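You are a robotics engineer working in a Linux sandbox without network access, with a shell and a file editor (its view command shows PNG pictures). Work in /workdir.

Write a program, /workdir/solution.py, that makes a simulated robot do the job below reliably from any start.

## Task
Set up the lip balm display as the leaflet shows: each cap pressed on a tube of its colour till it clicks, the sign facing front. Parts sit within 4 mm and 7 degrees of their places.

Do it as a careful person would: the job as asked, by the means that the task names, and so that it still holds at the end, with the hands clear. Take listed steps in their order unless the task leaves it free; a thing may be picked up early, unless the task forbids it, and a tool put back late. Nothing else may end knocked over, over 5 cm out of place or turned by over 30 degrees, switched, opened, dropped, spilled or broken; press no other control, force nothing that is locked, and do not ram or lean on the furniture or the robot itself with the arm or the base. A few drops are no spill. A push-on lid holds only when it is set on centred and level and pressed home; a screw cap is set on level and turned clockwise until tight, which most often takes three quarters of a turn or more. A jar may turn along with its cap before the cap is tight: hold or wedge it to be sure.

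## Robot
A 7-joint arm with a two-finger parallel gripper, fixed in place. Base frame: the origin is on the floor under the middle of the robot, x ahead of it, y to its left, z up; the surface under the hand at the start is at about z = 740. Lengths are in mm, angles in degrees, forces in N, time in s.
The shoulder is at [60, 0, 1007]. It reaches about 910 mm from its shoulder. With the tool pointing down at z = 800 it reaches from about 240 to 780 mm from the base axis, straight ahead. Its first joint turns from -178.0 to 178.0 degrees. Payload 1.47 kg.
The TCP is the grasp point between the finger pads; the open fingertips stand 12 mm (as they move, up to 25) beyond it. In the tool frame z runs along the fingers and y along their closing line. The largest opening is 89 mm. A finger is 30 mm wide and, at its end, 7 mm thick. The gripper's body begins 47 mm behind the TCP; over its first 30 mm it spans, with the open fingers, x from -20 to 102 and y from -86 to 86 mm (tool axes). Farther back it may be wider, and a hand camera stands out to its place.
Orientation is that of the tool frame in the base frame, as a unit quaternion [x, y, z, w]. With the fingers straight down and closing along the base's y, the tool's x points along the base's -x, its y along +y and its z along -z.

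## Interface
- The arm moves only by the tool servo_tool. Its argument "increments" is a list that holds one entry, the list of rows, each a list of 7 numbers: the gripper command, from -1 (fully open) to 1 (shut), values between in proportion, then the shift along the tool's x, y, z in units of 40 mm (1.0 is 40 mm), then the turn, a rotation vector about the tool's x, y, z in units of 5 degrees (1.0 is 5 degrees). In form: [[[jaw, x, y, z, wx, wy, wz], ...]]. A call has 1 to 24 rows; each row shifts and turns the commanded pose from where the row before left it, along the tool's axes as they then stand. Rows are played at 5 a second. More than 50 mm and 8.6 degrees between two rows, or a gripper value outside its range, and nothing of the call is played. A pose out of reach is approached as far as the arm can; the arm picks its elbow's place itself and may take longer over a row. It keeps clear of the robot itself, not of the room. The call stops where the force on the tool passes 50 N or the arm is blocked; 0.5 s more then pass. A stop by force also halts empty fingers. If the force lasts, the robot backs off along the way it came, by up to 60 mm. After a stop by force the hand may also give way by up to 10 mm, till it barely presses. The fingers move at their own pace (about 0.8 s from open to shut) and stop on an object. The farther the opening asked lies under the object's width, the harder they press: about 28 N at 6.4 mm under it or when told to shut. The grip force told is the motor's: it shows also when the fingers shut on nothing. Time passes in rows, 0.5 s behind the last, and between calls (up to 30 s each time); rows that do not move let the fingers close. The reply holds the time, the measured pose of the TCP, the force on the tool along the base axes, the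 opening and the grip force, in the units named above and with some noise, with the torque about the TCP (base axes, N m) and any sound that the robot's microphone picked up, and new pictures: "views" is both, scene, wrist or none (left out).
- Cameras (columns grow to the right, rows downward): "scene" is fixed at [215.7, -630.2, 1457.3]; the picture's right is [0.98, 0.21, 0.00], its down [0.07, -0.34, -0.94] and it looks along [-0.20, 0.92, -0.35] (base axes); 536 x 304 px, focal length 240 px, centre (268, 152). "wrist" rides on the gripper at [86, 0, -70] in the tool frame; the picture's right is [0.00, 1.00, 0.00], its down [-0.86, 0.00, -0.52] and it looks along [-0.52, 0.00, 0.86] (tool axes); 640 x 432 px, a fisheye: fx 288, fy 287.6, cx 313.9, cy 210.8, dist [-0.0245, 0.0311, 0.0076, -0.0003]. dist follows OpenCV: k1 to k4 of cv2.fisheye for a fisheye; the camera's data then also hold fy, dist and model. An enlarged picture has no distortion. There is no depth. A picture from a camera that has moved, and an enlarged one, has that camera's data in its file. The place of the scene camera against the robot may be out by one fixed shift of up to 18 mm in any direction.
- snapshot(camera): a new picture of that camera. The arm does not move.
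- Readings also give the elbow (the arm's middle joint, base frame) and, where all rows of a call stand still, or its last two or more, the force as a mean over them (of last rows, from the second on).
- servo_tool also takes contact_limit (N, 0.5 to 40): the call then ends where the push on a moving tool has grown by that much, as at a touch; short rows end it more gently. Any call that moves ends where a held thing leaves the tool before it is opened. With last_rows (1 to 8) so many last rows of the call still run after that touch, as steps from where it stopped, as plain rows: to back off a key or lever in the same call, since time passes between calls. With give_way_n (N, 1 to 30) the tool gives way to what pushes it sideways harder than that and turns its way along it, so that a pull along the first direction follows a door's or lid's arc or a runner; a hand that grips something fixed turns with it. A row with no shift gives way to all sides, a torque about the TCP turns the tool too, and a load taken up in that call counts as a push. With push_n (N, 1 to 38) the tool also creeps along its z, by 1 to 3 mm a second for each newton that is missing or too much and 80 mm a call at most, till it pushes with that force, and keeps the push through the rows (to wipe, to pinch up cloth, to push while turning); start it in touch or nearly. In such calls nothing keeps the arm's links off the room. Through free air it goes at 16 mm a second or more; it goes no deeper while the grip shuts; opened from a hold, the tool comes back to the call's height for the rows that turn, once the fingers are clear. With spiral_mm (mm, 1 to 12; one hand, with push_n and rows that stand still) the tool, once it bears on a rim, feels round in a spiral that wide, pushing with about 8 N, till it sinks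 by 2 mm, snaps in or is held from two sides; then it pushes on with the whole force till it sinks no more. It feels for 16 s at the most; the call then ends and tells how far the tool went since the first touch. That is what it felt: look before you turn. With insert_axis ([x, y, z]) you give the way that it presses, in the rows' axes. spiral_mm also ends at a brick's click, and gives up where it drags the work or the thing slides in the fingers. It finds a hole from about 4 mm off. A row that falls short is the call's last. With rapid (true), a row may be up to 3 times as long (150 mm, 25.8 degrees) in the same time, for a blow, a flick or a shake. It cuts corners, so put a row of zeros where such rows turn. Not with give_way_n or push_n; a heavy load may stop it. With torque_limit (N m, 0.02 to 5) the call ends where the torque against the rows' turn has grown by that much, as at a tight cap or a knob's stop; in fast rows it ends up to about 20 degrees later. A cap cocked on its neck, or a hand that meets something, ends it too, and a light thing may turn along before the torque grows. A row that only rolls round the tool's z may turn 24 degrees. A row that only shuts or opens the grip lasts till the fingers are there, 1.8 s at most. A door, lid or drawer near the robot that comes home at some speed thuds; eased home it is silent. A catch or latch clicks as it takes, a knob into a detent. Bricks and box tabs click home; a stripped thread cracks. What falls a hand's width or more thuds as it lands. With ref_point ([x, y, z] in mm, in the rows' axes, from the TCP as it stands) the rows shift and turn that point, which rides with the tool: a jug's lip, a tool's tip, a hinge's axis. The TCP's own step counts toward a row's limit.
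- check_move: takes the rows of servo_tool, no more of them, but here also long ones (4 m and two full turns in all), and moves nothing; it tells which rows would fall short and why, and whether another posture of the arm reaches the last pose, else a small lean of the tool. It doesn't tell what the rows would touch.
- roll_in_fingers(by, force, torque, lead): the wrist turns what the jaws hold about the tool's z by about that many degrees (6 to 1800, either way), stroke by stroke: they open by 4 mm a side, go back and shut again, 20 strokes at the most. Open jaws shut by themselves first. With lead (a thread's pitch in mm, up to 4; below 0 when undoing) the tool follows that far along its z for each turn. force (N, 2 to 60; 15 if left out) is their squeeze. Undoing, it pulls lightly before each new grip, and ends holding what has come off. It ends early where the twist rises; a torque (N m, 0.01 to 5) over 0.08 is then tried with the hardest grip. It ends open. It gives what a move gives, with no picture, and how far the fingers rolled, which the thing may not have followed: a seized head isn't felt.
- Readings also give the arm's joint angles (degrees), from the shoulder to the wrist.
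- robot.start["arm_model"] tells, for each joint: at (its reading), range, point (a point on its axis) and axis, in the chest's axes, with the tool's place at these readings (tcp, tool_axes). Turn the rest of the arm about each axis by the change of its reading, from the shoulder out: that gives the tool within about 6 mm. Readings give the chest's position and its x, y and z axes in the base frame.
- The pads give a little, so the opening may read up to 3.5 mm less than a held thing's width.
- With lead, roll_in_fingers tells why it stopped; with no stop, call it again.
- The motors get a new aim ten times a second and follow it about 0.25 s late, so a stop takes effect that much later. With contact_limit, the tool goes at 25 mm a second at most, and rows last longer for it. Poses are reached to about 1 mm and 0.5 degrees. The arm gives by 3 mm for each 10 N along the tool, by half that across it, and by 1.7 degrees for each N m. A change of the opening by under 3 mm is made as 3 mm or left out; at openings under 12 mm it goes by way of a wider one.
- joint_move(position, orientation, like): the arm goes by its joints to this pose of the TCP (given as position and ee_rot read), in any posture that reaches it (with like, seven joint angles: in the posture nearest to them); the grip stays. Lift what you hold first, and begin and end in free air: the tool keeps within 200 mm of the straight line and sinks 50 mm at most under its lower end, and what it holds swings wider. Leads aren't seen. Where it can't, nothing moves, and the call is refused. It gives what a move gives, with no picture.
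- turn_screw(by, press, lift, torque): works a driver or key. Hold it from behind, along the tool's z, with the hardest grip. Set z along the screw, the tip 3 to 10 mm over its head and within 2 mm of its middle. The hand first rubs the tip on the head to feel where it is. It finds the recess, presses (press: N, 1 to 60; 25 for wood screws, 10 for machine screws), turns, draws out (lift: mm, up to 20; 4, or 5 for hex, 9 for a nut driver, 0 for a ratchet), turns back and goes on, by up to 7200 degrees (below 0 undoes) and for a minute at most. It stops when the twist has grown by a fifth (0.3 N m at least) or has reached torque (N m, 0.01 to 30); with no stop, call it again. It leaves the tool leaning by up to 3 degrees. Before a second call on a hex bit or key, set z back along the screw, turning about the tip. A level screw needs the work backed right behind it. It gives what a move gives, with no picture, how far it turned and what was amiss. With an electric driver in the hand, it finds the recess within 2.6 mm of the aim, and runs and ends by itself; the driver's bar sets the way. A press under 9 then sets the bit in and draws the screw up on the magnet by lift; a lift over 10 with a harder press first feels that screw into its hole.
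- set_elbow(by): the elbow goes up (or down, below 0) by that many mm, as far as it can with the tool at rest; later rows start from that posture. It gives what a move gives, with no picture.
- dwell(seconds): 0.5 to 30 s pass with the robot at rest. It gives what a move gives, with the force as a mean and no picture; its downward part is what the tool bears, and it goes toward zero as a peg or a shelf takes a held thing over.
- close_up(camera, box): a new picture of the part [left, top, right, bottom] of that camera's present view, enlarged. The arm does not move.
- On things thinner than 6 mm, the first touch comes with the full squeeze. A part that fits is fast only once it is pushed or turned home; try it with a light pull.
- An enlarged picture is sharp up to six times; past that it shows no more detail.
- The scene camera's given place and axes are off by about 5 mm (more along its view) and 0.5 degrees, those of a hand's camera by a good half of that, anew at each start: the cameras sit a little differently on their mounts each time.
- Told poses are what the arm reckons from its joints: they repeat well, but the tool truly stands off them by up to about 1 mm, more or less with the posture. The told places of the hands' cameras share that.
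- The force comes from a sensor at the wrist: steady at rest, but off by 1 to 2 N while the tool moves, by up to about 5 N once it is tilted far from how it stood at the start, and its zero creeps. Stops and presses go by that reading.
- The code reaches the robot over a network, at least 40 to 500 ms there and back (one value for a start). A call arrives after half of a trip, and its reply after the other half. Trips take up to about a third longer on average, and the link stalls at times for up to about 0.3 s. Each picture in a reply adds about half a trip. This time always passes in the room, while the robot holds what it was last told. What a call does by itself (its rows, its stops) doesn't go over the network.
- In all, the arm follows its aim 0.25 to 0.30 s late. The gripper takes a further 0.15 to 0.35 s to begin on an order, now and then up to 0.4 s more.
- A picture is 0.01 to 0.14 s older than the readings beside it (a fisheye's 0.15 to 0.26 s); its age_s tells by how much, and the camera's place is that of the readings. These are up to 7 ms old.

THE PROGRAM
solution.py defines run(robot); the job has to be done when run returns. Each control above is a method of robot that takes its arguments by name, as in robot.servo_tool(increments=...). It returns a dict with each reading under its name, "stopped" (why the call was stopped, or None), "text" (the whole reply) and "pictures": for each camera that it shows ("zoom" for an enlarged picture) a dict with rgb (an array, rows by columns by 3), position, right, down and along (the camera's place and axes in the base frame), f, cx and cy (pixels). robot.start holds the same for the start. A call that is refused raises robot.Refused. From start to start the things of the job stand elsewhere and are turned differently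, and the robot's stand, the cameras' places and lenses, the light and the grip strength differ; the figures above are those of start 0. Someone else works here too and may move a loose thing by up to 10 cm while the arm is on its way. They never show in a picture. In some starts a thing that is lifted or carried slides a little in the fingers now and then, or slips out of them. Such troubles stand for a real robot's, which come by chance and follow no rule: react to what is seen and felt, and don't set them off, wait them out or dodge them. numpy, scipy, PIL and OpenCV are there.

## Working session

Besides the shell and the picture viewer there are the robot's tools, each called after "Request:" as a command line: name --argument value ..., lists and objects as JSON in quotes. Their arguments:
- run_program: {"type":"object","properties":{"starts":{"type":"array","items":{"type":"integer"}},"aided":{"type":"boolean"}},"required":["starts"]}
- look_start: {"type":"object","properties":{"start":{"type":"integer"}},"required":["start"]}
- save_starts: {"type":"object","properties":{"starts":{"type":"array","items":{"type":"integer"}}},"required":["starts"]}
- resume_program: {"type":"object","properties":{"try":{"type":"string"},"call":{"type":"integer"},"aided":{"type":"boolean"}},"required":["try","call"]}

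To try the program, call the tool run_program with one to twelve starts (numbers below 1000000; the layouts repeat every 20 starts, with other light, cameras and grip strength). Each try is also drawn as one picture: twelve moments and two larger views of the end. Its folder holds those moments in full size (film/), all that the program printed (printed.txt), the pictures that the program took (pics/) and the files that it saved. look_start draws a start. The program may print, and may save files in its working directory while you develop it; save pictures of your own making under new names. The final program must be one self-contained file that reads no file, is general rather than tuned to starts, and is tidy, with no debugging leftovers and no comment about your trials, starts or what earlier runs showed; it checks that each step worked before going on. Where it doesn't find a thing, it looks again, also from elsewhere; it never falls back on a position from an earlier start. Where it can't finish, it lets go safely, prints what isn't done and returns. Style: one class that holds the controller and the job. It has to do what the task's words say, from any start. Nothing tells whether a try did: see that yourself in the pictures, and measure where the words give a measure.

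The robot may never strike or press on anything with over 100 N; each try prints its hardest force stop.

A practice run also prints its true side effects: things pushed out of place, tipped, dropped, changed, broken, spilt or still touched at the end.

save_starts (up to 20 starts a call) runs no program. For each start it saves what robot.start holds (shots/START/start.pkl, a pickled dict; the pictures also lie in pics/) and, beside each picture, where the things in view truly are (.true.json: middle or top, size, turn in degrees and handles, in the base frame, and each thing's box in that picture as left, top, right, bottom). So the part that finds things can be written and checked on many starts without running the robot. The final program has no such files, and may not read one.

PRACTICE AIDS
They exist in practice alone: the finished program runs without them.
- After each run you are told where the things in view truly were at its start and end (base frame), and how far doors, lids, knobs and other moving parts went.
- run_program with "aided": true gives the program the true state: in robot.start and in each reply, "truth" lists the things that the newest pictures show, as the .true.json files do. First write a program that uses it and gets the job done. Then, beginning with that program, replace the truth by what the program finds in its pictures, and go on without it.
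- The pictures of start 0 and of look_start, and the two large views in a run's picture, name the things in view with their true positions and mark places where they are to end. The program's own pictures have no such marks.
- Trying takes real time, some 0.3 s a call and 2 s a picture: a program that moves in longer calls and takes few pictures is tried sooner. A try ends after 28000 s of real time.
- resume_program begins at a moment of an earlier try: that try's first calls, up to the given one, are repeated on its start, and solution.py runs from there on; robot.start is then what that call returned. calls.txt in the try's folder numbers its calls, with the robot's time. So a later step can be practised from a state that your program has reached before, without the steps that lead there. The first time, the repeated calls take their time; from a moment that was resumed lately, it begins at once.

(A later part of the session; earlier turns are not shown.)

```bash
cd /workdir && sed -n 900,1400p solution.py
```

```text
    body = hand_points()[hand_points()[:, 2] < -40]
    return [make_grip(sign, hand, inverse(grip), cost) for grip, cost in ways
            if (hand := sign.pose @ grip)[2, 2] < -0.3 and abs(hand[2, 1]) < 0.75
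            and distance(apply(hand, body), box_of(sign)).min() > 6]


def astray(part):
    """Whether it is the sign, and not found upright in the rack."""
    return part.kind == "sign" and not (part.at_home and standing(part) and abs(part.pose[2, 0]) < 0.06)


def sides_to_read(sign):
    """The headings from which the sign is best seen: its printed side, unless that looks down."""
    front = -sign.pose[:3, 1]
    return range(0, 360, 120) if abs(front[2]) > 0.85 else [heading(front if front[2] > -0.3 else -front)]


def edgewise(part, grip):
    return part.kind == "sign" and abs(grip.hold[1, 2]) > 0.5


def grips(part):
    """The ways to take the part."""
    if astray(part):
        return stray_sign_grips(part)
    if lying(part):
        return lying_grips(part)
    (height, depth), is_sign, is_cap = GRIPS[part.kind], part.kind == "sign", part.kind == "cap"
    place = upright(part.pose[:3, 3] if standing(part) else ground_under(part), heading(part.pose[:3, 0]))
    if part.kind == "tube":
        place = part.pose
    yaws, upper_end = np.arange(0, 360, TURNS[part.kind]), apply(place, (0, 0, SIZE[part.kind][2] - 18))
    ways = [low_grip(part, upper_end + 8 * along(yaw), yaw, -10) for yaw in yaws + heading(place[:3, 0]) if not standing(part)]
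    for yaw, pitch, aside, lean, higher in grid(yaws, (0, 12, 24), ASIDES[part.kind], span(3.5 * is_sign, 3.5),
                                                (0, 4.5) if is_cap else [0]):
        back = FINGER_HALF * np.tan(np.radians(pitch)) * is_cap
        grip = hand_pose((0, 0, height + higher), yaw, pitch) @ pose((aside, 0, -depth - back))
        hand = place @ pose(turn=(lean, 0, 0)) @ grip
        hold = inverse(grip) if standing(part) else inverse(hand) @ part.pose
        ways.append(make_grip(part, hand, hold, (aside / (90 if is_sign else 3.6)) ** 2 + 2 * higher))
    return ways


def all_turns(kind, place):
    """The poses that count as this place."""
    return [place @ upright((0, 0, 0), a) for a in (range(0, 360, 15) if kind in ("tube", "cap") else [0])]


def slot_places(rack, rolls):
    """The sign's poses in the rack's slot, rolled in its plane by these angles."""
    return [rack @ upright((*RACK_SLOT[:2], RESTS["sign"][1]), yaw) @ on_edge(roll) for yaw in (0, 180) for roll in rolls]


def by_top_corner(hold):
    """Whether the fingers hold the sign over a short edge, next to its top."""
    return abs(hold[2, 0]) > 0.99 and inverse(hold)[2, 3] > SIZE["sign"][2] - 20


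def rolling_path(hold, place):
    """The hand's poses that roll the sign, held by a top corner, over the opposite one till it stands at
    that place; on the way it turns by a right angle in the fingers, and creeps deeper into them."""
    side, turn = np.sign(inverse(hold)[0, 3]), np.cross(UP, hold[:3, 2])
    return [place @ swung(pose(), (-side * SIZE["sign"][0] / 2, 0, 0), (0, side * (angle - 90) / 2, 0))
            @ pose((-side * angle / 10, 0, 0)) @ inverse(swung(hold, (0, 0, FINGERTIP - 10), angle * turn))
            for angle in np.linspace(0, 90, 37)]


def righted_places(part, hold, spot):
    """The poses in which the part, held so, can be left to stand at this spot of the table. To keep the hand
    off the table, some are left tilted and tip the rest of the way: a lying cap onto its foot, a part
    that was on its head onto its side."""
    pitch = np.degrees(np.arctan2(hold[0, 2], -hold[2, 2]))
    if part.kind == "cap" and -30 < pitch < 82 or 160 < pitch < 175:
        pitch = np.clip(pitch, -12, 64)
    if abs(hold[1, 2]) > 0.2 or abs(pitch) > 70:
        return []
    places = [hand_pose((0, 0, 0), yaw, pitch) @ hold for yaw in azimuth(pose(spot)) + span(120, 20)]
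    rims = np.vstack([ring((0, 0, z), SIZE[part.kind][0] / 2, 12)[0] for z in (0, SIZE[part.kind][2])])
    return [shifted(place, spot - (*middle_of(part, place)[:2], apply(place, rims)[:, 2].min())) for place in places]


def moved_places(part, hold, spot):
    """The poses at this spot of the table in which the part rests as it did; if lying, across the arm's reach."""
    rest = inverse(upright(ground_under(part), heading(part.pose[:3, 2 * lying(part)]))) @ part.pose
    turns = (-110, -90, -70, 70, 90, 110) if lying(part) else range(0, 360, 45)
    return [upright(spot, azimuth(pose(spot)) + turn) @ rest for turn in turns]


# ---------------------------------------------------------------- the controller and the job

def alike(a, b):
    return (a.kind, a.colour) == (b.kind, b.colour)


def ways_to_rest(kind, fallen, may_lean):
    """(ground, tilts, play) for each way in which a part may be found."""
    flat = (4, 4, 0.01, 0.01, 0.01, 6)
    if kind == "sign":
        return [(RESTS[kind], [pose(turn=(lean, 0, 0)) @ on_edge(roll) for lean in (-8, -4, 4, 8)], (4, 4, 0.01, 1.5, 1.5, 6))
                for roll in ((0, 6, -6, 90) if may_lean else [0])]
    if not fallen:
        askew = [(RESTS[kind], [pose(turn=9 * along(a)) for a in range(0, 360, 60)], (4, 4, 0.01, 3, 3, 6))]
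        grounds = dict.fromkeys([RESTS[kind]] + GROUNDS[:1 if kind == "post" else None])
        return [(ground, [pose()], flat) for ground in grounds] + askew * (may_lean and kind == "tube")
    leaning = [(GROUNDS[0], [laid(kind, slope) for slope in SLOPES], (4, 4, 1.5, 6, 6, 6))]
    return [(ground, [laid(kind)], flat) for ground in GROUNDS] + leaning * (may_lean and kind != "cap")


def leaflet_steps():
    """The steps in their order; a step's seat is its part's place in the stand's frame."""
    steps = []
    for row, (y, level) in ROWS.items():
        for kind, z in (("tube", level - TUBE_DEPTH), ("cap", level - TUBE_DEPTH + SHOULDER_OF_TUBE)):
            steps += [(f"{colour} {kind} of the {row} row", kind, colour, upright((x, y, z)))
                      for colour, x in COLUMNS.items()]
    foot = SIZE["stand"][2] - POST_DEPTH
    steps += [("left post", "post", None, upright((-POST_X, POST_Y, foot))),
              ("right post", "post", None, upright((POST_X, POST_Y, foot), 180)),
              ("sign", "sign", None, upright((0, POST_Y, foot + SIZE["post"][2] - SLOT_DEPTH)))]
    return [SimpleNamespace(name=name, kind=kind, colour=colour, seat=seat, done=False)
            for name, kind, colour, seat in steps]


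class DisplayJob:
    """A step that goes wrong raises RuntimeError, and is tried again after a new look round."""

    def __init__(self, robot):
        self.robot = robot
        self.steps = leaflet_steps()
        self.stand = new_part("stand")
        self.loose, self.holders = [], {}
        self.rack = None   # its pose, once the sign has been taken from it
        self.held = self.grip = None   # the part in the fingers, and how it was taken
        self.mishaps = []   # the points of the table where parts were lost or set down
        self.setbacks = []   # the hand's poses at those of the present step
        self.heard = ""
        self.read(robot.start)
        self.aim, self.jaws = self.hand, self.opening
        self.outlook = azimuth(self.hand)   # at which the stand is expected
        self.mount, self.white = np.eye(4), None
        self.lens = self.overview()

    # ------------------------------------------------------------ the arm

    def read(self, reply):
        self.hand = pose(reply["position"])
        self.hand[:3, :3] = Rotation.from_quat(reply["ee_rot"]).as_matrix()
        self.opening, self.joints = reply["gripper_width"], reply["joint angles"]
        self.heard += str(reply.get("heard") or "")

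    def play(self, aims, **options):
        """Takes the tool through these poses; tells why it was stopped on the way, if it was."""
        for first in range(0, max(len(aims) - 1, 1), 23):
            rows, start = [], self.aim
            for aim in aims[first:first + 24]:
                change, self.aim = inverse(self.aim) @ aim, aim
                rows.append([1 - 2 * min(self.jaws / FULL_OPENING, 1), *change[:3, 3] / 40, *turn_of(change) / 5])
            reply = self.robot.servo_tool(increments=[np.array(rows).tolist()], **options)
            self.read(reply)
            lag = inverse(self.aim) @ self.hand
            if "on the row's line" in (reply["stopped"] or ""):
                way = unit((self.aim - start)[:3, 3])
                self.aim = shifted(self.aim, way * (way @ (self.hand - self.aim)[:3, 3]))
            elif reply["stopped"] or "push_n" in options:
                self.aim = self.hand
            elif "contact_limit" in options:
                pass
            elif np.linalg.norm(lag[:3, 3]) > 2:
                self.aim = self.hand
            else:
                self.aim = self.aim @ pose(0.3 * lag[:3, 3], 0.3 * turn_of(lag))
            if reply["stopped"]:
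                return reply["stopped"]
        return ""

    def path(self, goal, step):
        """Poses from the present aim to goal, turning the way round that the wrist allows."""
        ends = (self.aim, goal)
        rolls = (self.joints[6] + wrap(wrist_roll(self.aim) - self.joints[6]), wrist_roll(goal))
        yaws = [azimuth(end) - roll for end, roll in zip(ends, rolls)]
        start, stop = [np.r_[end[:3, 3], yaw, turn_of(inverse(hand_pose((0, 0, 0), yaw)) @ end)]
                       for end, yaw in zip(ends, yaws)]
        way = stop - start
        count = int(max(np.linalg.norm(way[:3]) / step, (abs(way[3]) + np.linalg.norm(way[4:])) / 7.5)) + 1
        return [within_reach(hand_pose(at[:3], at[3]) @ pose(turn=at[4:]))
                for at in np.linspace(start, stop, count + 1)[1:]]

    def follow(self, aims):
        """Through free air."""
        stop = self.play(aims + aims[-1:])
        if "left the tool" in stop and not self.held:
            self.move(aims[-1])
        elif stop or np.linalg.norm((self.hand - aims[-1])[:3, 3]) > 10:
            raise RuntimeError(f"a move fell short ({stop or 'out of reach'})")

    def move(self, goal, step=35.0):
        self.follow(self.path(goal, step))

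    def feel_to(self, goal, step=2.0, limit=5.0):
        """Slowly, up to a touch; tells if there was one."""
        return self.play(self.path(goal, step), contact_limit=limit)

    def set_jaws(self, opening):
        self.jaws = opening
        self.play([self.aim] * 3)

    def go_by_joints(self, goal, like):
        self.read(self.robot.joint_move(position=goal[:3, 3].tolist(), like=like,
                                        orientation=Rotation.from_matrix(goal[:3, :3]).as_quat().tolist()))
        self.aim = self.hand

    def unwind(self):
        """Brings the arm, high over the table, to its plain posture; in stages where there is no way in one."""
        self.play(self.path(raised(self.aim, max(HIGH - self.aim[2, 3], 0)), 25))
        plain, share = np.array([azimuth(self.aim), *PLAIN_JOINTS]), 1.0
        for _ in range(12):
            joints = self.joints + share * (plain - self.joints)
            goal = arm_pose(self.robot.start["arm_model"], joints)
            try:
                self.go_by_joints(raised(goal, max(HIGH - goal[2, 3], 0)), joints.tolist())
                if share == 1:
                    return
                share = 1.0
            except self.robot.Refused:
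                share *= 0.6

    def flip_wrist(self, hand):
        """Goes over that pose, with the fingers pointing outward and the wrist bent upward."""
        point, yaw = raised(hand, 40)[:3, 3], azimuth(hand)
        self.unwind()
        self.move(hand_pose(point - 60 * along(yaw), yaw, 30), 20)
        self.go_by_joints(hand_pose(point, yaw, 180 - lean_of(hand)), [yaw, *FLIPPED_JOINTS])

    def bulk(self):
        """Points through the hand and its load, in the tool frame."""
        if not self.held:
            return hand_points()
        _, low, high = box_of(self.held)
        load = grid(*[np.linspace(a, b, 2 + int((b - a) / 15)) for a, b in zip(low, high)])
        return np.vstack([hand_points(), apply(self.grip.hold, load)])

    def overhead(self, hand):
        """That pose, raised till the hand and its load pass over everything."""
        tops = [corners_of(box)[:, 2].max() for box in self.obstacles()] + [TABLE + SIZE["post"][2] + 5]
        return raised(hand, max(max(tops) + 15 - apply(hand, self.bulk())[:, 2].min(), 0))

    def travel(self, goal, flip=False):
        """Up, across and down; an arm that has become twisted is first unwound."""
        above, start = self.overhead(goal), self.overhead(self.aim)
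        if start[2, 3] > self.aim[2, 3] + 1:
            self.play(self.path(start, 25))
        if flip:
            self.flip_wrist(above)
        elif abs(self.joints[2]) > 30 or abs(self.joints[4]) > 80 or self.joints[5] < 10 or self.hand[2, 3] < start[2, 3] - 10:
            self.unwind()
        self.move(above, 20 if self.held else 35)
        if above[2, 3] > goal[2, 3] + 1:
            self.move(goal, 20)

    def carry(self, goal):
        """Takes the held part to goal gently, and low over what lies on the way."""
        aims, boxes = [self.aim] + self.path(goal, 14), self.obstacles()
        needs = [max(TABLE + 32 - points[:, 2].min(), 0, *[headroom(points, box, 12) for box in boxes])
                 for points in (apply(aim, self.bulk()) for aim in aims)]
        lifts = [max(need - 12 * max(abs(i - j) - 1, 0) for j, need in enumerate(needs)) for i in range(len(aims))]
        self.move(raised(self.aim, lifts[0]), 12)
        self.follow([raised(aim, lift) for aim, lift in zip(aims[1:], lifts[1:])])
        if lifts[-1] > 1:
            self.move(goal, 8)

    def parts(self):
        return self.loose + [self.seated(step) for step in self.steps if step.done]

    def steps_of_stand(self):
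        if self.stand.pose is None:
            return []
        place, low, high = box_of(self.stand)
        return [(place, low, np.array([*high[:2], ROWS["front"][1]])), (place, np.array([low[0], STEP_Y, 0]), high)]

    def terrain(self):
        """The boxes of the stand and the holders."""
        return self.steps_of_stand() + [(place, low + (1.5, 1.5, 0), high - (1.5, 1.5, 0))
                                        for place, low, high in map(box_of, self.holders.values())]

    def obstacles(self, but=None):
        """The boxes of all that stands on the table, but for the parts at that pose."""
        return self.terrain() + [box_of(part) for part in self.parts() if but is None or gap(part.pose, but) > 8]

    # ------------------------------------------------------------ the camera

    def screens(self):
        """The boxes of what may block the camera's view."""
        held = [box_of(self.held, self.hand @ self.grip.hold)] if self.held else []
        return self.steps_of_stand() + [box_of(part) for part in self.parts()] + held

    def overview(self):
        picture = self.robot.snapshot(camera="wrist")["pictures"]["wrist"]
        white = table_colour(picture["rgb"]) if self.white is None else self.white
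        return make_view(picture, self.mount, white, self.hand, self.opening, self.screens())

    def close_up(self, points, margin):
        """An enlarged picture of these points, with a margin (mm) round them."""
        points = np.atleast_2d(points)
        camera = self.hand @ inverse(self.lens.hand) @ self.lens.told @ self.mount
        pixels = project(self.lens, points, camera)
        pads = self.lens.focal[0] * np.arctan(margin / np.linalg.norm(points - camera[:3, 3], axis=1))[:, None]
        low, high = (pixels - pads).min(0), (pixels + pads).max(0)
        size = np.array(self.lens.image.shape[1::-1])
        half = min(max((high - low).max() / 2, 45), 200)
        middle = np.clip((low + high) / 2, half, size - half)
        box = np.r_[middle - half, middle + half].astype(int).tolist()
        picture = self.robot.close_up(camera="wrist", box=box)["pictures"]["zoom"]
        return make_view(picture, self.mount, self.white, self.hand, self.opening, self.screens())

    def viewpoint(self, point, yaw, distance, pitch):
        """The hand's pose that has the point in the middle of the picture."""
        hand = hand_pose((0, 0, 0), yaw, pitch)
        eye = hand @ inverse(self.lens.hand) @ self.lens.told
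        return shifted(hand, point - apply(eye, (0, 0, distance)))

    def cover(self, part, hand):
        """How badly the camera sees the part with the hand there: for the stand, or going by setbacks."""
        eye = (hand @ inverse(self.lens.hand) @ self.lens.told)[:3, 3]
        setbacks = sum(gap(hand, other) < 80 and np.linalg.norm(turn_of(inverse(hand) @ other)) < 35 for other in self.setbacks)
        return behind(corners_of(box_of(part)), self.steps_of_stand(), eye).mean() + setbacks / 3

    def look_from(self, part, point, *sides):
        """Takes the camera to where it looks down at that point of the part from about one of these headings."""
        hands = [(abs(turn) / 20 + steep, self.overhead(self.viewpoint(point, side + turn + back, 250, pitch)))
                 for side in sides for turn in span(60, 20) for back, pitch, steep in ((0, 0, 0), (0, 30, 5), (180, 60, 0))]
        self.travel(min(hands, key=lambda choice: choice[0] + strain(choice[1], []) + 10 * self.cover(part, choice[1]))[1])

    def stations(self, middle, spots=()):
        """Goes to one viewpoint after another round that azimuth, and over the spots, with an overview from each."""
        self.jaws = 0 if self.held else OPEN
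        hands = [hand_pose(SHOULDER + radius * along(middle + turn) + 73 * UP, middle + turn, pitch)
                 for turn, radius, pitch in STATIONS]
        hands[2:2] = [self.overhead(within_reach(self.viewpoint(spot, azimuth(pose(spot)) + turn, 340, 15)))
                      for spot in spots for turn in (-100, 0, 100)]
        for hand in hands:
            try:
                self.travel(hand)
            except (RuntimeError, self.robot.Refused):
                self.unwind()
            yield self.overview()

    # ------------------------------------------------------------ finding things

    def find_stand(self, hunch=0.4):
        """Looks round the present outlook, and turns toward anything aside that fits better than the hunch."""
        for view in self.stations(self.outlook):
            for spot in blobs(view, "brown", 60, 220):
                places = [upright((*spot[:2], TABLE), yaw) for yaw in range(0, 360, 6)]
                place, quality = locate(view, self.stand, places, grid(span(48, 4), span(48, 4), [0]), 4,
                                        (10, 10, 10, 0.01, 0.01, 5))
                if quality > hunch and abs(azimuth(place) - self.outlook) > 20:
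                    self.outlook = np.clip(azimuth(place), -90, 90)
                    return self.find_stand(quality + 0.03)
                if quality > (0.55 if self.stand.pose is not None and gap(place, self.stand.pose) < 10 else 0.7):
                    self.stand.pose, self.outlook = upright((*place[:2, 3], TABLE), heading(place[:3, 0])), azimuth(place)
                    self.white = table_colour(view.rgb) if self.white is None else self.white
                    return
        self.outlook = (self.outlook + 155) % 180 - 90 if self.stand.pose is None else azimuth(self.stand.pose)
        raise RuntimeError("the stand is not in sight")

    def calibrate_camera(self):
        middle, views = self.stand.pose[:3, 3] + 20 * UP, []
        for roll, distance, pitch in ((-120, 270, 0), (-40, 230, 0), (40, 250, 25), (120, 230, 0)):
            self.travel(self.viewpoint(middle, azimuth(self.stand.pose) - roll, distance, pitch))
            views.append(self.close_up(middle, 115))
        result = calibrate(views, self.stand)
        if result is None:
            raise RuntimeError("the views of the stand don't agree")
        self.mount, self.stand.pose = result

    def seated(self, step):
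        return new_part(step.kind, step.colour, self.stand.pose @ step.seat, SINKS[step.kind] * (step.kind != "cap"))

    def missing(self, sort):
        """Whether fewer such parts are known than are still needed."""
        return sum(alike(part, sort) for part in self.loose) < sum(alike(step, sort) and not step.done for step in self.steps)

    def recognise(self, view, sort, spot, radius, step, others, yaws=None, fallen=False):
        """The part of that sort which fits best within radius of the spot, clear of the others. It may rest
        in its holder, on any ground that is there or against something; the spot is 25 mm over its ground."""
        kind, eye = sort.kind, view.camera[:3, 3]
        if kind == "sign" and fallen:
            return new_part(kind) if any(other.kind == kind for other in others) else fallen_sign(view)
        if yaws is None and kind == "sign" and self.rack is not None:
            yaws = heading(self.rack[:3, 0]) + grid((0, 180), span(8, 4)).sum(1)
        elif yaws is None and kind == "sign":
            yaws = heading(spot - eye) - 90 + span(76, 4)
        elif yaws is None:
            yaws = range(0, 360, 8 if kind == "post" else 12) if fallen or kind == "post" else [0]
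        best, merit = new_part(kind, sort.colour), 0
        may_lean = self.rack is not None if kind == "sign" else bool(self.mishaps)
        for (colour, level, sunk), tilts, play in ways_to_rest(kind, fallen, may_lean):
            middle = eye + (spot - eye) * (TABLE + level + 25 - eye[2]) / (spot[2] - eye[2])
            shifts = grid(span(radius, step), span(radius, step), [0]) + (*middle[:2], 0)
            part, leaning = new_part(kind, sort.colour, sunk=sunk), fallen and len(tilts) > 1
            part.at_home = (colour, level, sunk) == RESTS[kind] and not fallen
            shifts = shifts[leaning | self.allows(part, shifts, level, others)]
            if not len(shifts) or ground_share(view, colour, middle - (25 - sunk) * UP, 15, radius + 8) < 0.06:
                continue
            places = [upright((0, 0, TABLE + level), yaw) @ tilt for yaw in yaws for tilt in tilts]
            part.pose, part.quality = locate(view, part, places, shifts, step, play, count=7 if kind == "sign" else 3)
            if leaning and kind == "post" and part.quality > 0.3:
                part.pose, part.quality = settle(view, part)
            if kind == "sign" and not may_lean:   # it stands on its whole lower edge
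                part.pose = part.pose @ pose(turn=(0, np.degrees(np.arcsin(part.pose[2, 0])), 0))
            if not part.at_home and behind(axis_of(part), [box_of(other) for other in others], eye).mean() > 0.6:
                continue
            if kind == "sign" and lying(part) and abs(apply(inverse(part.pose), eye)[1]) < 15:   # the bare slot looks like that
                continue
            share = ground_share(view, colour, ground_under(part) + sunk * UP, 14)
            score = part.quality + 0.3 * share + 0.05 * (part.at_home and not astray(part)) - 0.05 * leaning
            if score > merit and (self.leans(part, others) if leaning else self.allows(part, middle_of(part)[None], level, others)[0]):
                best, merit = part, score
            if merit > 1.05:
                break
        return best

    def allows(self, part, points, level, others):
        """Under which of the points the part can rest at that level: clear of the others, and in its holder
        or on the ground there. A post is astray only where one may have been left."""
        flat, holder = points * (1, 1, 0), self.holders.get(HOLDERS[part.kind])
        possible = np.ones(len(points), bool)
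        for other in others:
            possible &= distance(flat + middle_of(other)[2] * UP, box_of(other)) > 6
        if part.kind == "sign" and self.rack is not None:
            return possible & (abs(apply(inverse(self.rack), points)[:, 1] - RACK_SLOT[1]) < 8 + SIZE["sign"][0] / 16)
        if part.at_home:
            return possible & (holder is None or levels_at(points, [box_of(holder)]) > 0)
        if part.kind == "post":
            possible &= np.any([np.linalg.norm(flat - spot * (1, 1, 0), axis=1) < 220 for spot in self.mishaps], 0)
        return possible & (levels_at(points, self.terrain()) == level)

    def leans(self, part, others):
        """Whether the part, with one end on the table, touches something and passes through nothing."""
        nearest = min(distance(axis_of(part), box).min() for box in self.terrain() + [box_of(other) for other in others])
        return 2 < nearest < 13 and abs(ground_under(part)[2] - TABLE) < 5 and lying(part)

    def finds(self, overview, views, sort, fallen, anywhere):
        """What might be parts of that sort at the overview's patches of its colour or in the rack, on the stand
        and by other parts only if anywhere; views gathers the close-ups taken for it."""
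        shade, least, most, radius = PATCHES[sort.kind]
        likeliest = self.mishaps[-1] if fallen and self.mishaps else self.stand.pose[:3, 3]
        spots = blobs(overview, shade or sort.colour, least, most)
        if sort.kind == "sign" and fallen:
            spots += blobs(overview, "wood", least, 2 * most)
        spots.sort(key=lambda spot: np.linalg.norm(spot - likeliest))
        if shade and not fallen and "rack" in self.holders:
            spots.insert(0, self.holders["rack"].pose[:3, 3] + 30 * UP)
        tall = [box for box in self.obstacles() if box[2][2] > 25 and sort.colour and not anywhere]
        found = []
        for spot in spots:
            if gap(pose(spot), self.stand.pose) > KIT_RADIUS or any(distance(spot, box) < 8 for box in tall):
                continue
            for _ in range(3):
                if not self.missing(sort):
                    return
                rim = ring(spot, radius + 15, 8)[0]
                if not any(inside(view, rim).all() for view in views):
                    views.append(self.close_up(spot, 115))
                view = next((view for view in views if inside(view, rim).all()), views[-1])
                view.boxes = self.screens()
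                part = self.recognise(view, sort, spot, radius, 2.5, self.parts() + found, fallen=fallen)
                if part.quality > 0.5 and not inside(view, corners_of(box_of(part))).all():
                    part = self.look_closer(part, 20, self.parts() + found)[1]
                if part.quality < 0.5 or not inside(overview, corners_of(box_of(part))).all():
                    break
                found.append(part)
                yield part

    def take_stock(self):
        """Finds the loose parts and their holders, from one viewpoint after another till none is missing. A part
        that is astray or fits poorly counts once it has shown at the same place from two viewpoints, or
        if nothing better turns up."""
        known, self.holders, self.loose, hunches = self.holders, {}, [], []
        sorts = [new_part(kind, colour) for kind in ("tube", "cap") for colour in COLUMNS] + [new_part("post"), new_part("sign")]
        for count, overview in enumerate(self.stations(azimuth(self.stand.pose), self.mishaps[-1:])):
            views, earlier = [], list(hunches)
            for fallen, sort in [(False, sort) for sort in sorts] + [(True, sort) for sort in sorts if count]:
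                for part in self.finds(overview, views, sort, fallen, count > 0):
                    twins = [other for other in earlier if alike(other, part) and lying(other) == lying(part)
                             and np.linalg.norm(middle_of(other) - middle_of(part)) < 3 + SIZE[part.kind][2] / 15]
                    if part.quality > (0.82 if part.at_home else 0.9 if part.kind == "sign" else 1) or any(part.quality + twin.quality > 1.3 for twin in twins):
                        self.loose.append(max(twins + [part], key=lambda part: part.quality))
                    else:
                        hunches.append(part)
                if not fallen:
                    self.find_holder(overview, HOLDERS[sort.kind], known)
            self.loose = [part for part in self.loose if not part.at_home or self.allows(part, middle_of(part)[None], 0, [])[0]]
            if not any(self.missing(sort) for sort in sorts):
                break
        for part in sorted(hunches, key=lambda part: -part.quality):
            if part.quality > 0.85 and self.missing(part) and all(gap(part.pose, other.pose) > 10 for other in self.loose):
                self.loose.append(part)
        self.holders = known | self.holders

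    def find_holder(self, view, kind, known):
```

```bash
cd /workdir && sed -n 1400,1921p solution.py
```

```text
    def find_holder(self, view, kind, known):
        """Looks for a holder that hasn't been found yet: under its parts, and where it was known to be."""
        seeds = [part for part in self.loose if part.at_home and HOLDERS[part.kind] == kind][:2] + [known.get(kind)]
        holder = new_part(kind, HOLDER_COLOURS[kind])
        for seed in seeds if kind not in self.holders else []:
            if seed is not None:
                view.boxes = self.screens()
                places = [upright((*seed.pose[:2, 3], TABLE), yaw) for yaw in range(0, 180, 5)]
                holder.pose, quality = locate(view, holder, places, grid(span(68, 4), span(68, 4), [0]), 4,
                                              (10, 10, 0.01, 0.01, 0.01, 5))
                if quality > 0.58:
                    self.holders[kind] = holder
                    return

    def look_closer(self, part, radius, others):
        """A close-up of the part, and the best fit in it within radius."""
        view = self.close_up(corners_of(box_of(part)), radius + 8)
        if astray(part):
            return view, refit_sign(view, part, radius)
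        if lying(part):
            yaws = heading(part.pose[:3, 2]) + grid((0, 180) if part.kind == "tube" else (0,), span(radius, 6)).sum(1)
        else:
            yaws = heading(part.pose[:3, 0]) + {"post": grid(range(0, 360, 90), span(6, 6)).sum(1),
                                                "sign": span(radius / 3, 2)}.get(part.kind, np.zeros(1))
        return view, self.recognise(view, part, ground_under(part) + 25 * UP, radius, 1.5, others, yaws, lying(part))

    def sight(self, part, radius):
        """Looks at a loose part again and puts its pose right; gives the picture."""
        view, found = self.look_closer(part, radius, [other for other in self.parts() if other is not part])
        if lying(part) and not astray(part) and abs(lean_of(part.pose) - 90) > 4:   # its slope doesn't show from every side
            place, quality = locate(view, part, [part.pose], grid(span(4, 1), span(4, 1), [0]), 1, (2, 2, 0.5, 1, 1, 1))
            if quality > found.quality - 0.1:
                found.pose, found.quality = place, quality
        if found.quality < (0.5 if astray(part) else 0.6):
            raise RuntimeError(f"the {part.kind} is not where it was")
        on_its_head = not (standing(part) or lying(part) or astray(part))
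        part.pose, part.sunk = end_for_end(found) if on_its_head else found.pose, found.sunk
        return view

    # ------------------------------------------------------------ handling

    def easiest(self, places, grip):
        """(strain, place) of the place where a part, held so, is easiest to set."""
        return min(((strain(place @ inverse(grip.hold), self.obstacles(place), grip.opening, grip.may_flip), place)
                    for place in places),
                   key=lambda choice: choice[0], default=(np.inf, None))

    def choose_grip(self, part, places):
        """The easiest grip that takes the part and can set it at one of places(hold), or None."""
        boxes, least, best = self.obstacles(part.pose), np.inf, None
        options = [(grip.cost + strain(grip.hand, boxes, grip.opening, grip.may_flip) + 12 * self.cover(part, grip.hand), grip)
                   for grip in grips(part)]
        for cost, grip in sorted(options, key=lambda option: option[0]):
            if cost >= least or best and TURNS[part.kind] < 90 and not lying(part):
                break
            cost += self.easiest(places(grip.hold), grip)[0]
            if cost < least:
                least, best = cost, grip
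        return best

    def pick(self, part, *choices):
        """Takes the part for the first of the choices (see choose_grip) that it can be gripped for, looking
        at it on the way and again just before the fingers go round it. Gives that choice's places, or None
        if there is no such grip or the part turns out to stand the other way up."""
        def plan():
            return next(((grip, places) for places in choices if (grip := self.choose_grip(part, places))), (None, None))
        self.jaws, is_sign = OPEN, part.kind == "sign"
        grip, places = plan()
        if is_sign and self.rack is not None:
            self.jaws = 0   # so that they hide less
            self.look_from(part, middle_of(part), *sides_to_read(part))
        elif grip is None or is_sign:
            self.look_from(part, middle_of(part), *(heading(part.pose[:3, 1]) + np.array([0, 180])))
        else:
            self.travel(self.overhead(grip.hand))
        view = self.sight(part, 24 if part.sunk or not is_sign else 45)
        doubtful = part.kind in FAINTEST_HOLLOW and not lying(part) and not part.sunk and (self.mishaps or not part.at_home)
        if (doubtful or is_sign and self.rack is not None) and right_way_round(view, part) < (-0.3 if is_sign else -0.02):
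            part.pose, part.at_home = end_for_end(part), False
            return None
        grip, places = plan()
        if grip is None:
            return None
        self.jaws = grip.opening
        if np.linalg.norm(turn_of(inverse(grip.hand) @ self.aim)) > 20 or gap(grip.hand, self.aim) > 30:
            self.travel(self.overhead(grip.hand), flipped(grip.hand))
        self.move(backed(grip.hand, corners_of(box_of(part))[:, 2].max() + 16 - lowest(grip.hand)), 20)
        self.sight(part, 3 if is_sign else 10)
        self.grip = min(grips(part), key=lambda other: np.linalg.norm((other.hand - grip.hand) * (100, 100, 100, 1)))
        if self.easiest(places(self.grip.hold), self.grip)[0] == np.inf:
            raise RuntimeError(f"the {part.kind} needs another grip")
        self.take(part)
        return places(self.grip.hold)

    def take(self, part):
        """Lowers the fingers round the part, shuts them and lifts it."""
        hand, thin = self.grip.hand, edgewise(part, self.grip)
        self.move(backed(hand, self.aim[2, 3] - hand[2, 3] - 8), 10)
        if self.feel_to(backed(hand, -6), 1, 3) if thin else self.feel_to(hand, 4 if standing(part) else 2):
            if self.hand[2, 3] > hand[2, 3] + 3:
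                raise RuntimeError(f"the fingers met something on the way to the {part.kind}")
            self.move(backed(self.aim, fingertip(self.grip.width) - fingertip(self.jaws) if thin else 1.5))
        self.set_jaws(0)
        if part.kind == "sign" and self.rack is None:
            self.rack = upright((*part.pose[:2, 3], TABLE), heading(part.pose[:3, 0])) @ pose((0, -RACK_SLOT[1], 0))
        self.held, self.loose = part, [other for other in self.loose if other is not part]
        self.grip.hold = pose((inverse(self.hand) @ hand)[:3, 3] * (1, 0, 1)) @ self.grip.hold
        if part.kind == "post":   # the jaws square it
            self.grip.hold = self.grip.hold @ upright((0, 0, 0), (heading(self.grip.hold[1]) + 45) % 90 - 45)
        self.check_hold()
        lift, part.sunk = part.sunk + 8, 0
        self.move(raised(self.aim, lift), 5)

    def release(self):
        """Opens the fingers and draws them up clear of the part."""
        part, self.held = self.held, None
        self.set_jaws(self.grip.opening)
        top = corners_of(box_of(part, self.hand @ self.grip.hold))[:, 2].max()
        self.move(raised(self.aim, top + 16 - lowest(self.hand)), 8)

    def holding(self):
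        return self.held is not None and WIDTHS[self.held.kind] / 2 < self.opening < self.grip.width + 3

    def check_hold(self):
        if not self.holding():
            raise RuntimeError(f"the {self.held.kind} is not in the fingers")

    def measure_hold(self, view):
        """Finds how the part sits in the fingers: much as it was taken, or slid down if that fits clearly better."""
        self.check_hold()
        place, fits = view.hand @ self.grip.hold, []
        if astray(self.held):   # held by its edges it may have swung; by its faces, it shows only edge-on
            frame, free = view.hand @ pose((0, 0, fingertip(self.grip.width))), edgewise(self.held, self.grip)
            places = [swung(place, frame[:3, 3], swing * frame[:3, 1]) for swing in span(12 * free, 3)]
            shifts = grid(span(9 * free, 1), span(1, 1), span(6 * free, 1)) @ frame[:3, :3].T
            play = (2, 1, 2, 1.5, 3, 1.5) if free else (0.01, 1, 0.01, 0.3, 0.01, 0.5)
            self.grip.hold = inverse(view.hand) @ locate(view, self.held, places, shifts, 1, play, frame)[0]
            return
        frame = upright(apply(view.hand, (0, 0, GRIPS[self.held.kind][1])), hand_yaw(view.hand))
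        for drops in [np.zeros(1)] + np.array_split(np.arange(2, min(SIZE[self.held.kind][2] / 3, 18), 0.7), 2):
            shifts = grid(span(6, 0.5), span(1.4, 0.7), -drops) @ frame[:3, :3].T
            found, quality = locate(view, self.held, [place], shifts, 0.7, (1, 0.5, 1 if fits else 0.1, 0.3, 0.3, 0.4), frame, 1)
            slide = (place - found)[2, 3]
            if slide > 2 or not fits:
                fits.append((quality - 0.04 * (slide > 2) - 0.006 * slide, found))
            if fits[-1][0] > 0.92:
                break
        self.grip.hold = inverse(view.hand) @ max(fits, key=lambda fit: fit[0])[1]

    def measure_stand(self, view):
        place, quality = locate(view, self.stand, [self.stand.pose], grid(span(4, 1), span(4, 1), [0]), 1,
                                (2, 2, 0.01, 0.01, 0.01, 0.3), count=1)
        if quality < 0.4:
            raise RuntimeError("the stand is not where it was")
        self.stand.pose = place

    def measure_seated(self, view, step):
        """The pose of the step's part in the stand, or None if it isn't there."""
        part = self.seated(step)
        part.pose, quality = locate(view, part, [part.pose], grid(span(3, 1), span(3, 1), [0]), 1,
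                                    (2, 2, 0.01, 0.5, 0.5, 2), count=2)
        fits = quality > (0.8 if part.kind == "sign" else 0.5)
        return part.pose if fits and (part.kind != "cap" or covers_neck(view, part)) else None

    def measure_seat(self, step, seat, view):
        """The seat, put right by the picture of the stand, or of the tube that a cap goes on."""
        if step.kind == "cap":
            tube = self.measure_seated(view, self.steps[self.steps.index(step) - len(COLUMNS)])
            if tube is None:
                raise RuntimeError("the tube is not in its hole")
            target = apply(tube, (0, 0, SIZE["tube"][2] - 3))
        else:
            self.measure_stand(view)
            target = (self.stand.pose @ step.seat)[:3, 3]
        return shifted(seat, (target - seat[:3, 3]) * (1, 1, 0))

    def measure_slot(self, seat, view):
        """The sign's seat in the rack, put right by the picture."""
        place, quality = locate(view, new_part("empty rack", "wood"), [self.rack @ upright((0, 0, 0), a) for a in span(24, 2)],
                                grid(span(30, 1.6), span(30, 1.6), [0]), 1.6, (3, 3, 0.01, 0.01, 0.01, 2))
        if quality < 0.55:
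            raise RuntimeError("the rack is not where it was")
        self.rack, self.holders["rack"] = place, new_part("rack", "wood", place)
        return min(slot_places(place, range(0, 360, 90)), key=lambda other: np.linalg.norm(turn_of(inverse(seat) @ other)))

    def find_hole(self, goal, depth, rings):
        """Tries the held part at goal, then on so many rings round it, till it sinks in; tells if it did. A sign
        that is held by a corner is tried along the slot, so that it bears only under the fingers."""
        offsets = np.vstack([np.zeros(3)] + [ring((0, 0, 0), *size)[0] for size in ((0.8, 6), (1.6, 10), (2.4, 12))[:rings]])
        lever = (goal @ self.grip.hold - goal)[:3, 3] * (1, 1, 0)
        if astray(self.held) and not edgewise(self.held, self.grip) and np.linalg.norm(lever) > 36:
            offsets = np.outer(np.arange(-6, 10, 2.5), unit(lever))
        for offset in offsets:
            aim = shifted(goal, offset)
            self.move(raised(aim, self.hand[2, 3] + 2.5 - aim[2, 3]), 8)
            self.feel_to(raised(aim, -3))
            if self.hand[2, 3] - goal[2, 3] < depth / 2:
                return True
            self.check_hold()
        return False

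    def insert(self, seat, depth, aside, measure):
        """Looks at the held part, over its seat and that far aside, and at the seat in one picture (measure puts
        the seat right by it). Sets it in and lets go; tells if it was felt to be home."""
        part, goal = self.held, seat @ inverse(self.grip.hold)
        rim = ring(foot_of(part, seat) + depth * UP, 25, 8)[0]
        self.carry(shifted(goal, (depth + 20) * UP + aside))
        for rings in (1, 3):   # it looks again before the wide search, as the part may have slid
            view = self.close_up(np.vstack([corners_of(box_of(part, self.hand @ self.grip.hold)), rim]), 8)
            self.measure_hold(view)
            goal = measure(seat, view) @ inverse(self.grip.hold)
            if self.find_hole(goal, depth, rings):
                home, part.pose = abs(self.hand[2, 3] - goal[2, 3]) < 2.5, self.hand @ self.grip.hold
                self.release()
                return home
            self.move(raised(self.aim, goal[2, 3] + depth + 20 - self.aim[2, 3]), 8)
            self.move(shifted(self.aim, aside))
        raise RuntimeError(f"the {part.kind} won't go in")

    def set_in(self, step):
        """Sets the held part into the step's seat; tells if it was felt to be home."""
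        seat = self.easiest(all_turns(step.kind, self.seated(step).pose), self.grip)[1]
        aside = -22 * self.stand.pose[:3, 1] * (step.kind == "sign")   # so that no post shows behind it
        return self.insert(seat, SINKS[step.kind], aside, partial(self.measure_seat, step))

    def set_in_rack(self, places):
        """Sets the held sign into the rack at the easiest of these places."""
        sign, (cost, seat) = self.held, self.easiest(places, self.grip)
        if cost == np.inf:
            raise RuntimeError("the sign can't be set into the rack")
        goal = seat @ inverse(self.grip.hold)
        self.travel(self.overhead(goal), flipped(goal))
        self.insert(seat, SIZE["rack"][2] - RESTS["sign"][1], 22 * self.rack[:3, 1], self.measure_slot)
        sign.pose = raised(sign.pose, TABLE + RESTS["sign"][1] - foot_of(sign)[2])
        sign.sunk, sign.at_home = RESTS["sign"][2], True
        self.loose.append(sign)

    def press_home(self, step, place):
        """Presses the part down with the shut fingertips, a cap till it clicks, and checks its height."""
        top = apply(place, (0, 0, SIZE[step.kind][2]))
        touch = hand_pose(top + FINGERTIP * UP, hand_yaw(self.hand))
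        self.move(raised(touch, 16))
        self.set_jaws(0)
        for force in (18, 24, 30) if step.kind == "cap" else (8,):
            self.move(raised(touch, 5 if step.kind == "cap" else 14), 5)
            self.feel_to(raised(touch, -GIVE * force - 3), 1, force)
            if "snap" in self.heard:
                break
        height = self.hand[2, 3] - touch[2, 3]
        self.move(raised(touch, 20), 8)
        self.set_jaws(OPEN)
        if height > 3.5:
            raise RuntimeError(f"the {step.kind} stands {height:.0f} mm too high")

    def inspect(self, step):
        """The part's pose in its seat, seen from above, or None if it isn't there."""
        return self.measure_seated(self.close_up(corners_of(box_of(self.seated(step))), 15), step)

    def survey(self):
        """Points of the table round the stand, and for each: how far it is from the known things, and how
        far from the table's edge and anything else."""
        middle, boxes = self.stand.pose[:3, 3], self.obstacles()
        points = grid(span(340, 10), span(340, 10), [0]) + middle
        room, bare = np.min([distance(points, box) for box in boxes], 0), False
        for roll in (-80, 80):
            self.travel(self.viewpoint(middle - 60 * along(azimuth(self.stand.pose)), azimuth(self.stand.pose) - roll, 380, 10))
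            view = self.overview()
            bare |= (sample(colour_map(view, "lit"), project(view, points)) > 0.9) & ~hidden(view, points, SHOULDER)
        known = (bare | (room < 35)).reshape(int(np.sqrt(len(points))), -1)
        return points, room, 10 * distance_transform_edt(np.pad(known, 1))[1:-1, 1:-1].ravel()

    def free_spots(self):
        """Some spots of bare table by the stand and well inside the table's edge, those with the most room first."""
        points, room, margin = self.survey()
        reach = np.linalg.norm((points - SHOULDER)[:, :2], axis=1)
        usable = (room > 35) & (margin > 45) & (reach > 260) & (reach < gap(self.stand.pose, pose(SHOULDER)) + 80)
        merit = np.minimum(room, 80) + np.minimum(margin, 90) / 2 - np.linalg.norm(points - self.stand.pose[:3, 3], axis=1) / 4
        chosen = []
        for spot in points[usable][np.argsort(-merit[usable])]:
            if all(np.linalg.norm(spot - other) > 45 for other in chosen):
                chosen.append(spot)
        return chosen[:10]

    def room_at(self, spots, part, posing):
        """places(hold) for leaving the part at one of the spots, with the hand short of what is behind the stand."""
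        outward, boxes = along(azimuth(self.stand.pose)), self.obstacles(part.pose)

        def fits(place, hold):
            beyond = (apply(place @ inverse(hold), hand_points()) - self.stand.pose[:3, 3]) @ outward
            return beyond.max() < 130 and min(distance(axis_of(part, place), box).min() for box in boxes) > 25
        return lambda hold: [place for spot in spots for place in posing(part, hold, spot) if fits(place, hold)]

    def set_down(self, places):
        """Lowers the held part at the easiest of these places till it rests, and lets go."""
        cost, place = self.easiest(places, self.grip)
        if cost == np.inf:
            raise RuntimeError(f"there is no room to set the {self.held.kind} down")
        goal = place @ inverse(self.grip.hold)
        self.travel(self.overhead(goal))
        self.check_hold()
        if not self.feel_to(raised(goal, 6), 5):
            self.feel_to(raised(goal, -8), 1, 3)
        if self.hand[2, 3] > goal[2, 3] + 15:
            raise RuntimeError("something is in the way")
        self.mishaps.append(np.array([*place[:2, 3], TABLE]))
        self.release()
        return place

    def look_at_ends(self, part):
        """Finds which way round a cap or a post lies."""
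        evidence = 0.0
        for side in heading(part.pose[:3, 2]) + np.array([180, 0, 90, 270]):
            if abs(evidence) < 0.15:
                self.look_from(part, middle_of(part) + SIZE[part.kind][2] / 2 * along(side), side)
                evidence += right_way_round(self.sight(part, 18), part)
        if evidence < 0:
            part.pose = end_for_end(part)

    def stand_up(self, part):
        """Moves a part to bare table, as far upright as one grip allows; tells if there was such a grip."""
        spots = self.free_spots()
        if lying(part) and part.kind != "tube":
            self.look_at_ends(part)
        places = self.pick(part, self.room_at(spots, part, righted_places), self.room_at(spots, part, moved_places))
        if places:
            part.pose = self.set_down(places)
            spot = (*middle_of(part)[:2], TABLE)
            if standing(part):
                part.pose = upright(spot, heading(part.pose[:3, 0]))
            elif lying(part):
                part.pose = upright(spot, heading(part.pose[:3, 2])) @ laid(part.kind)
            self.loose.append(part)
        return bool(places)

    def slide_sign(self, sign, places):
        """Draws the sign with the shut fingertips to where it lies flat and can be gripped for the places. They
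        press on its middle or, if it leans, by its low edge, so as not to drag along what it leans on."""
        spots = apply(sign.pose, [(0, 0, 35), (0, 0, 6), (0, 0, 64), (-58, 0, 35), (58, 0, 35)])
        spot = spots[np.argmin(spots[:, 2] + (0, 3, 3, 3, 3))]
        points, _, margin = self.survey()
        unsafe, middle, boxes = points[margin == 0], middle_of(sign), self.terrain()
        flat = raised(flattened(sign, sign.pose), TABLE + SIZE["sign"][1] / 2 - middle[2])
        face = apply(flat, grid(span(66, 6), [0], np.linspace(0, SIZE["sign"][2], 13)))
        self.loose = [other for other in self.loose if other is not sign]
        ways = []
        for shift in grid(span(220, 20), [0], span(180, 12)) @ flat[:3, :3].T:
            overlaps = [np.count_nonzero(levels_at(face + share * shift, boxes)) for share in np.linspace(0, 1, 12)]
            if not overlaps[-1] and max(overlaps) < overlaps[0] + 20:
                ways.append((np.linalg.norm(shift) + 25 * (max(overlaps) - overlaps[0]), shift))
        for _, shift in sorted(ways, key=lambda way: way[0]):
            sign.pose = shifted(flat, shift)
            if distance(unsafe, box_of(sign)).min(initial=99) > 20 and self.choose_grip(sign, places):
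                break
        else:
            raise RuntimeError("there is no room to slide the sign")
        self.jaws = 0
        hands = [hand_pose(spot + FINGERTIP * UP, azimuth(flat) + roll) for roll in span(120, 30)]
        touch = min(hands, key=lambda hand: sum(strain(shifted(hand, 8 * UP + at * shift), self.obstacles(), 0) for at in (0, 0.5, 1)))
        self.travel(raised(touch, 25))
        self.feel_to(raised(touch, -6), 1.5, 3)
        self.play([self.aim] * 10 + self.path(shifted(self.aim, shift), 3), push_n=4)
        self.move(raised(self.aim, 30), 8)
        self.mishaps.append(foot_of(sign))
        self.loose.append(sign)

    def roll_upright(self, spots):
        """Turns the sign, held by a top corner, upright in the fingers by rolling it on the table at one of the spots."""
        boxes, edge = self.obstacles(), grid(span(66, 11), [0], [0])
        places = [place for spot in spots for yaw in range(0, 360, 30) for place in [upright(spot, yaw)]
                  if min(distance(apply(place, edge), box).min() for box in boxes) > 15]
        paths = [(sum(strain(hand, boxes) for hand in path[::12]) + index / 10, place, path) for index, place in enumerate(places)
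                 for path in [rolling_path(self.grip.hold, place)]]
        cost, place, path = min(paths, key=lambda choice: choice[0], default=(np.inf, None, None))
        if cost == np.inf:
            raise RuntimeError("there is no room to turn the sign")
        self.travel(raised(path[0], 12))
        self.check_hold()
        self.feel_to(raised(path[0], -8), 1, 2)
        self.play([raised(hand, 2) for hand in path[2:20]], contact_limit=25)
        self.play([raised(hand, 2) for hand in path[20:]], contact_limit=5)
        self.move(raised(self.hand, 5))
        self.feel_to(raised(self.aim, -45), 1.5, 8)
        self.grip.hold = inverse(self.hand) @ shifted(place, (self.hand - path[-1])[:3, 3] * (1, 1, 0))
        self.move(raised(self.aim, 30), 8)

    def stand_sign_up(self, sign):
        """Moves the sign to the rack: upright if one grip allows, else on a short edge, to be rolled upright from there."""
        if self.rack is None:
            raise RuntimeError("the sign is not in its rack")
        upright_places, on_end = slot_places(self.rack, [0]), slot_places(self.rack, [90, 270])
        if sign.sunk and lying(sign):
            spots = self.free_spots()
            if self.pick(sign, lambda hold: on_end if by_top_corner(hold) else []):
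                self.roll_upright(spots)
                self.set_in_rack(upright_places)
        elif places := self.pick(sign, lambda hold: upright_places, lambda hold: on_end):
            self.set_in_rack(places)
        elif not self.choose_grip(sign, lambda hold: upright_places + on_end):
            self.slide_sign(sign, lambda hold: on_end)

    def make_room(self, part):
        """Moves the part's nearest neighbour out of the fingers' way."""
        near = [(distance(axis_of(part), box_of(other)).min(), other) for other in self.loose
                if other is not part and other.kind != "sign"]
        apart, neighbour = min(near, key=lambda item: item[0], default=(np.inf, None))
        if apart < 40:
            self.stand_up(neighbour)

    def fetch(self, step, stray_first):
        """Takes a part for the step: the nearest of those astray, or of those in their holders."""
        parts = [part for part in self.loose if alike(part, step)]
        if not parts:
            raise RuntimeError(f"no {step.kind} is in sight")
        part = min(parts, key=lambda part: (part.at_home == stray_first, gap(part.pose, pose(SHOULDER))))
        for _ in range(7):
            if standing(part) and not astray(part) and self.pick(part, lambda hold: all_turns(step.kind, self.seated(step).pose)):
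                return
            if part.kind == "sign":
                self.stand_sign_up(part)
            elif not self.stand_up(part):
                self.make_room(part)
        raise RuntimeError(f"the {step.kind} can't be gripped for its place")

    def look_at_seat(self, step):
        """Goes over the step's seat, to see it from the front; the part's pose in it, or None."""
        point = middle_of(self.seated(step)) + SIZE[step.kind][2] / 2 * UP
        yaws = heading(self.stand.pose[:3, 0]) + np.array([-90, -60, -120, -30, -150])
        hands = [hand_pose(point + 60 * UP, yaw) for yaw in yaws]
        self.travel(self.overhead(next(hand for hand in hands if abs(wrist_roll(hand)) < WRIST_ROLL)))
        return self.inspect(step)

    def put_down(self):
        """Leaves the held part on bare table, or the sign in the rack."""
        part = self.held
        if part.kind == "sign":
            self.set_in_rack(slot_places(self.rack, range(0, 360, 90)))
        else:
            self.set_down(self.room_at(self.free_spots(), part, moved_places)(self.grip.hold))

    # ------------------------------------------------------------ the job

    def get_clear(self):
        """Rises over everything, with open fingers unless they hold a part."""
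        if not self.holding():
            if self.held:
                self.mishaps.append(np.array([*self.hand[:2, 3], TABLE]))
            self.held = None
            self.set_jaws(self.grip.opening if self.grip else OPEN)
        self.play(self.path(self.overhead(self.aim), 10))
        self.unwind()

    def prepare(self, attempt):
        if not attempt:
            self.unwind()
        self.find_stand()
        self.calibrate_camera()
        self.take_stock()

    def do_step(self, step, attempt):
        """On a later attempt it first finds out how things stand; every second time, a part that is
        still held is put down and taken anew, as is a sign that was on its way to the rack."""
        home = False
        if attempt:
            self.find_stand()
        else:
            self.heard = ""
        if self.held and (attempt % 2 == 0 or astray(self.held)):
            self.put_down()
        if self.held or not attempt or self.look_at_seat(step) is None:
            if attempt and not self.held:
                self.take_stock()
            if not self.held:
                self.fetch(step, attempt < 3)
            home = self.set_in(step)
        place = self.look_at_seat(step) if step.kind == "sign" else self.inspect(step)
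        if place is None:
            raise RuntimeError(f"the {step.kind} is not in its place")
        if "snap" not in self.heard if step.kind == "cap" else not home:
            self.press_home(step, place)
        if step.kind == "cap" and "snap" not in self.heard:
            if attempt < 2:
                raise RuntimeError("the cap did not click")
            print(f"{step.name}: it is down as far as it goes, but no click was heard")
        step.done = True

    def persist(self, name, action, *arguments):
        """Tries the action again after each setback; tells whether it came to its end."""
        self.setbacks = []
        for attempt in range(ATTEMPTS):
            try:
                if attempt:
                    self.get_clear()
                action(*arguments, attempt)
                return True
            except (RuntimeError, self.robot.Refused) as setback:
                print(f"{name}: {setback}")
                self.setbacks += [] if self.held else [self.hand]
                self.aim = self.hand if isinstance(setback, self.robot.Refused) else self.aim
        return False

    def withdraw(self, attempt):
        """Lets go of what is still held, as a last resort where it was taken, and rises."""
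        if self.held and attempt < 2:
            self.put_down()
        elif self.held:
            self.travel(self.overhead(self.grip.hand))
            self.feel_to(raised(self.grip.hand, -70), 4, 3)
            self.release()
        self.travel(raised(self.overhead(self.aim), 40))

    def run(self):
        if self.persist("looking round", self.prepare):
            for step in self.steps:
                if not self.persist(step.name, self.do_step, step):
                    break
        self.persist("withdrawing", self.withdraw)
        undone = [step.name for step in self.steps if not step.done]
        print("Not done: " + ", ".join(undone) if undone else "The display is set up.")


def run(robot):
    DisplayJob(robot).run()
```

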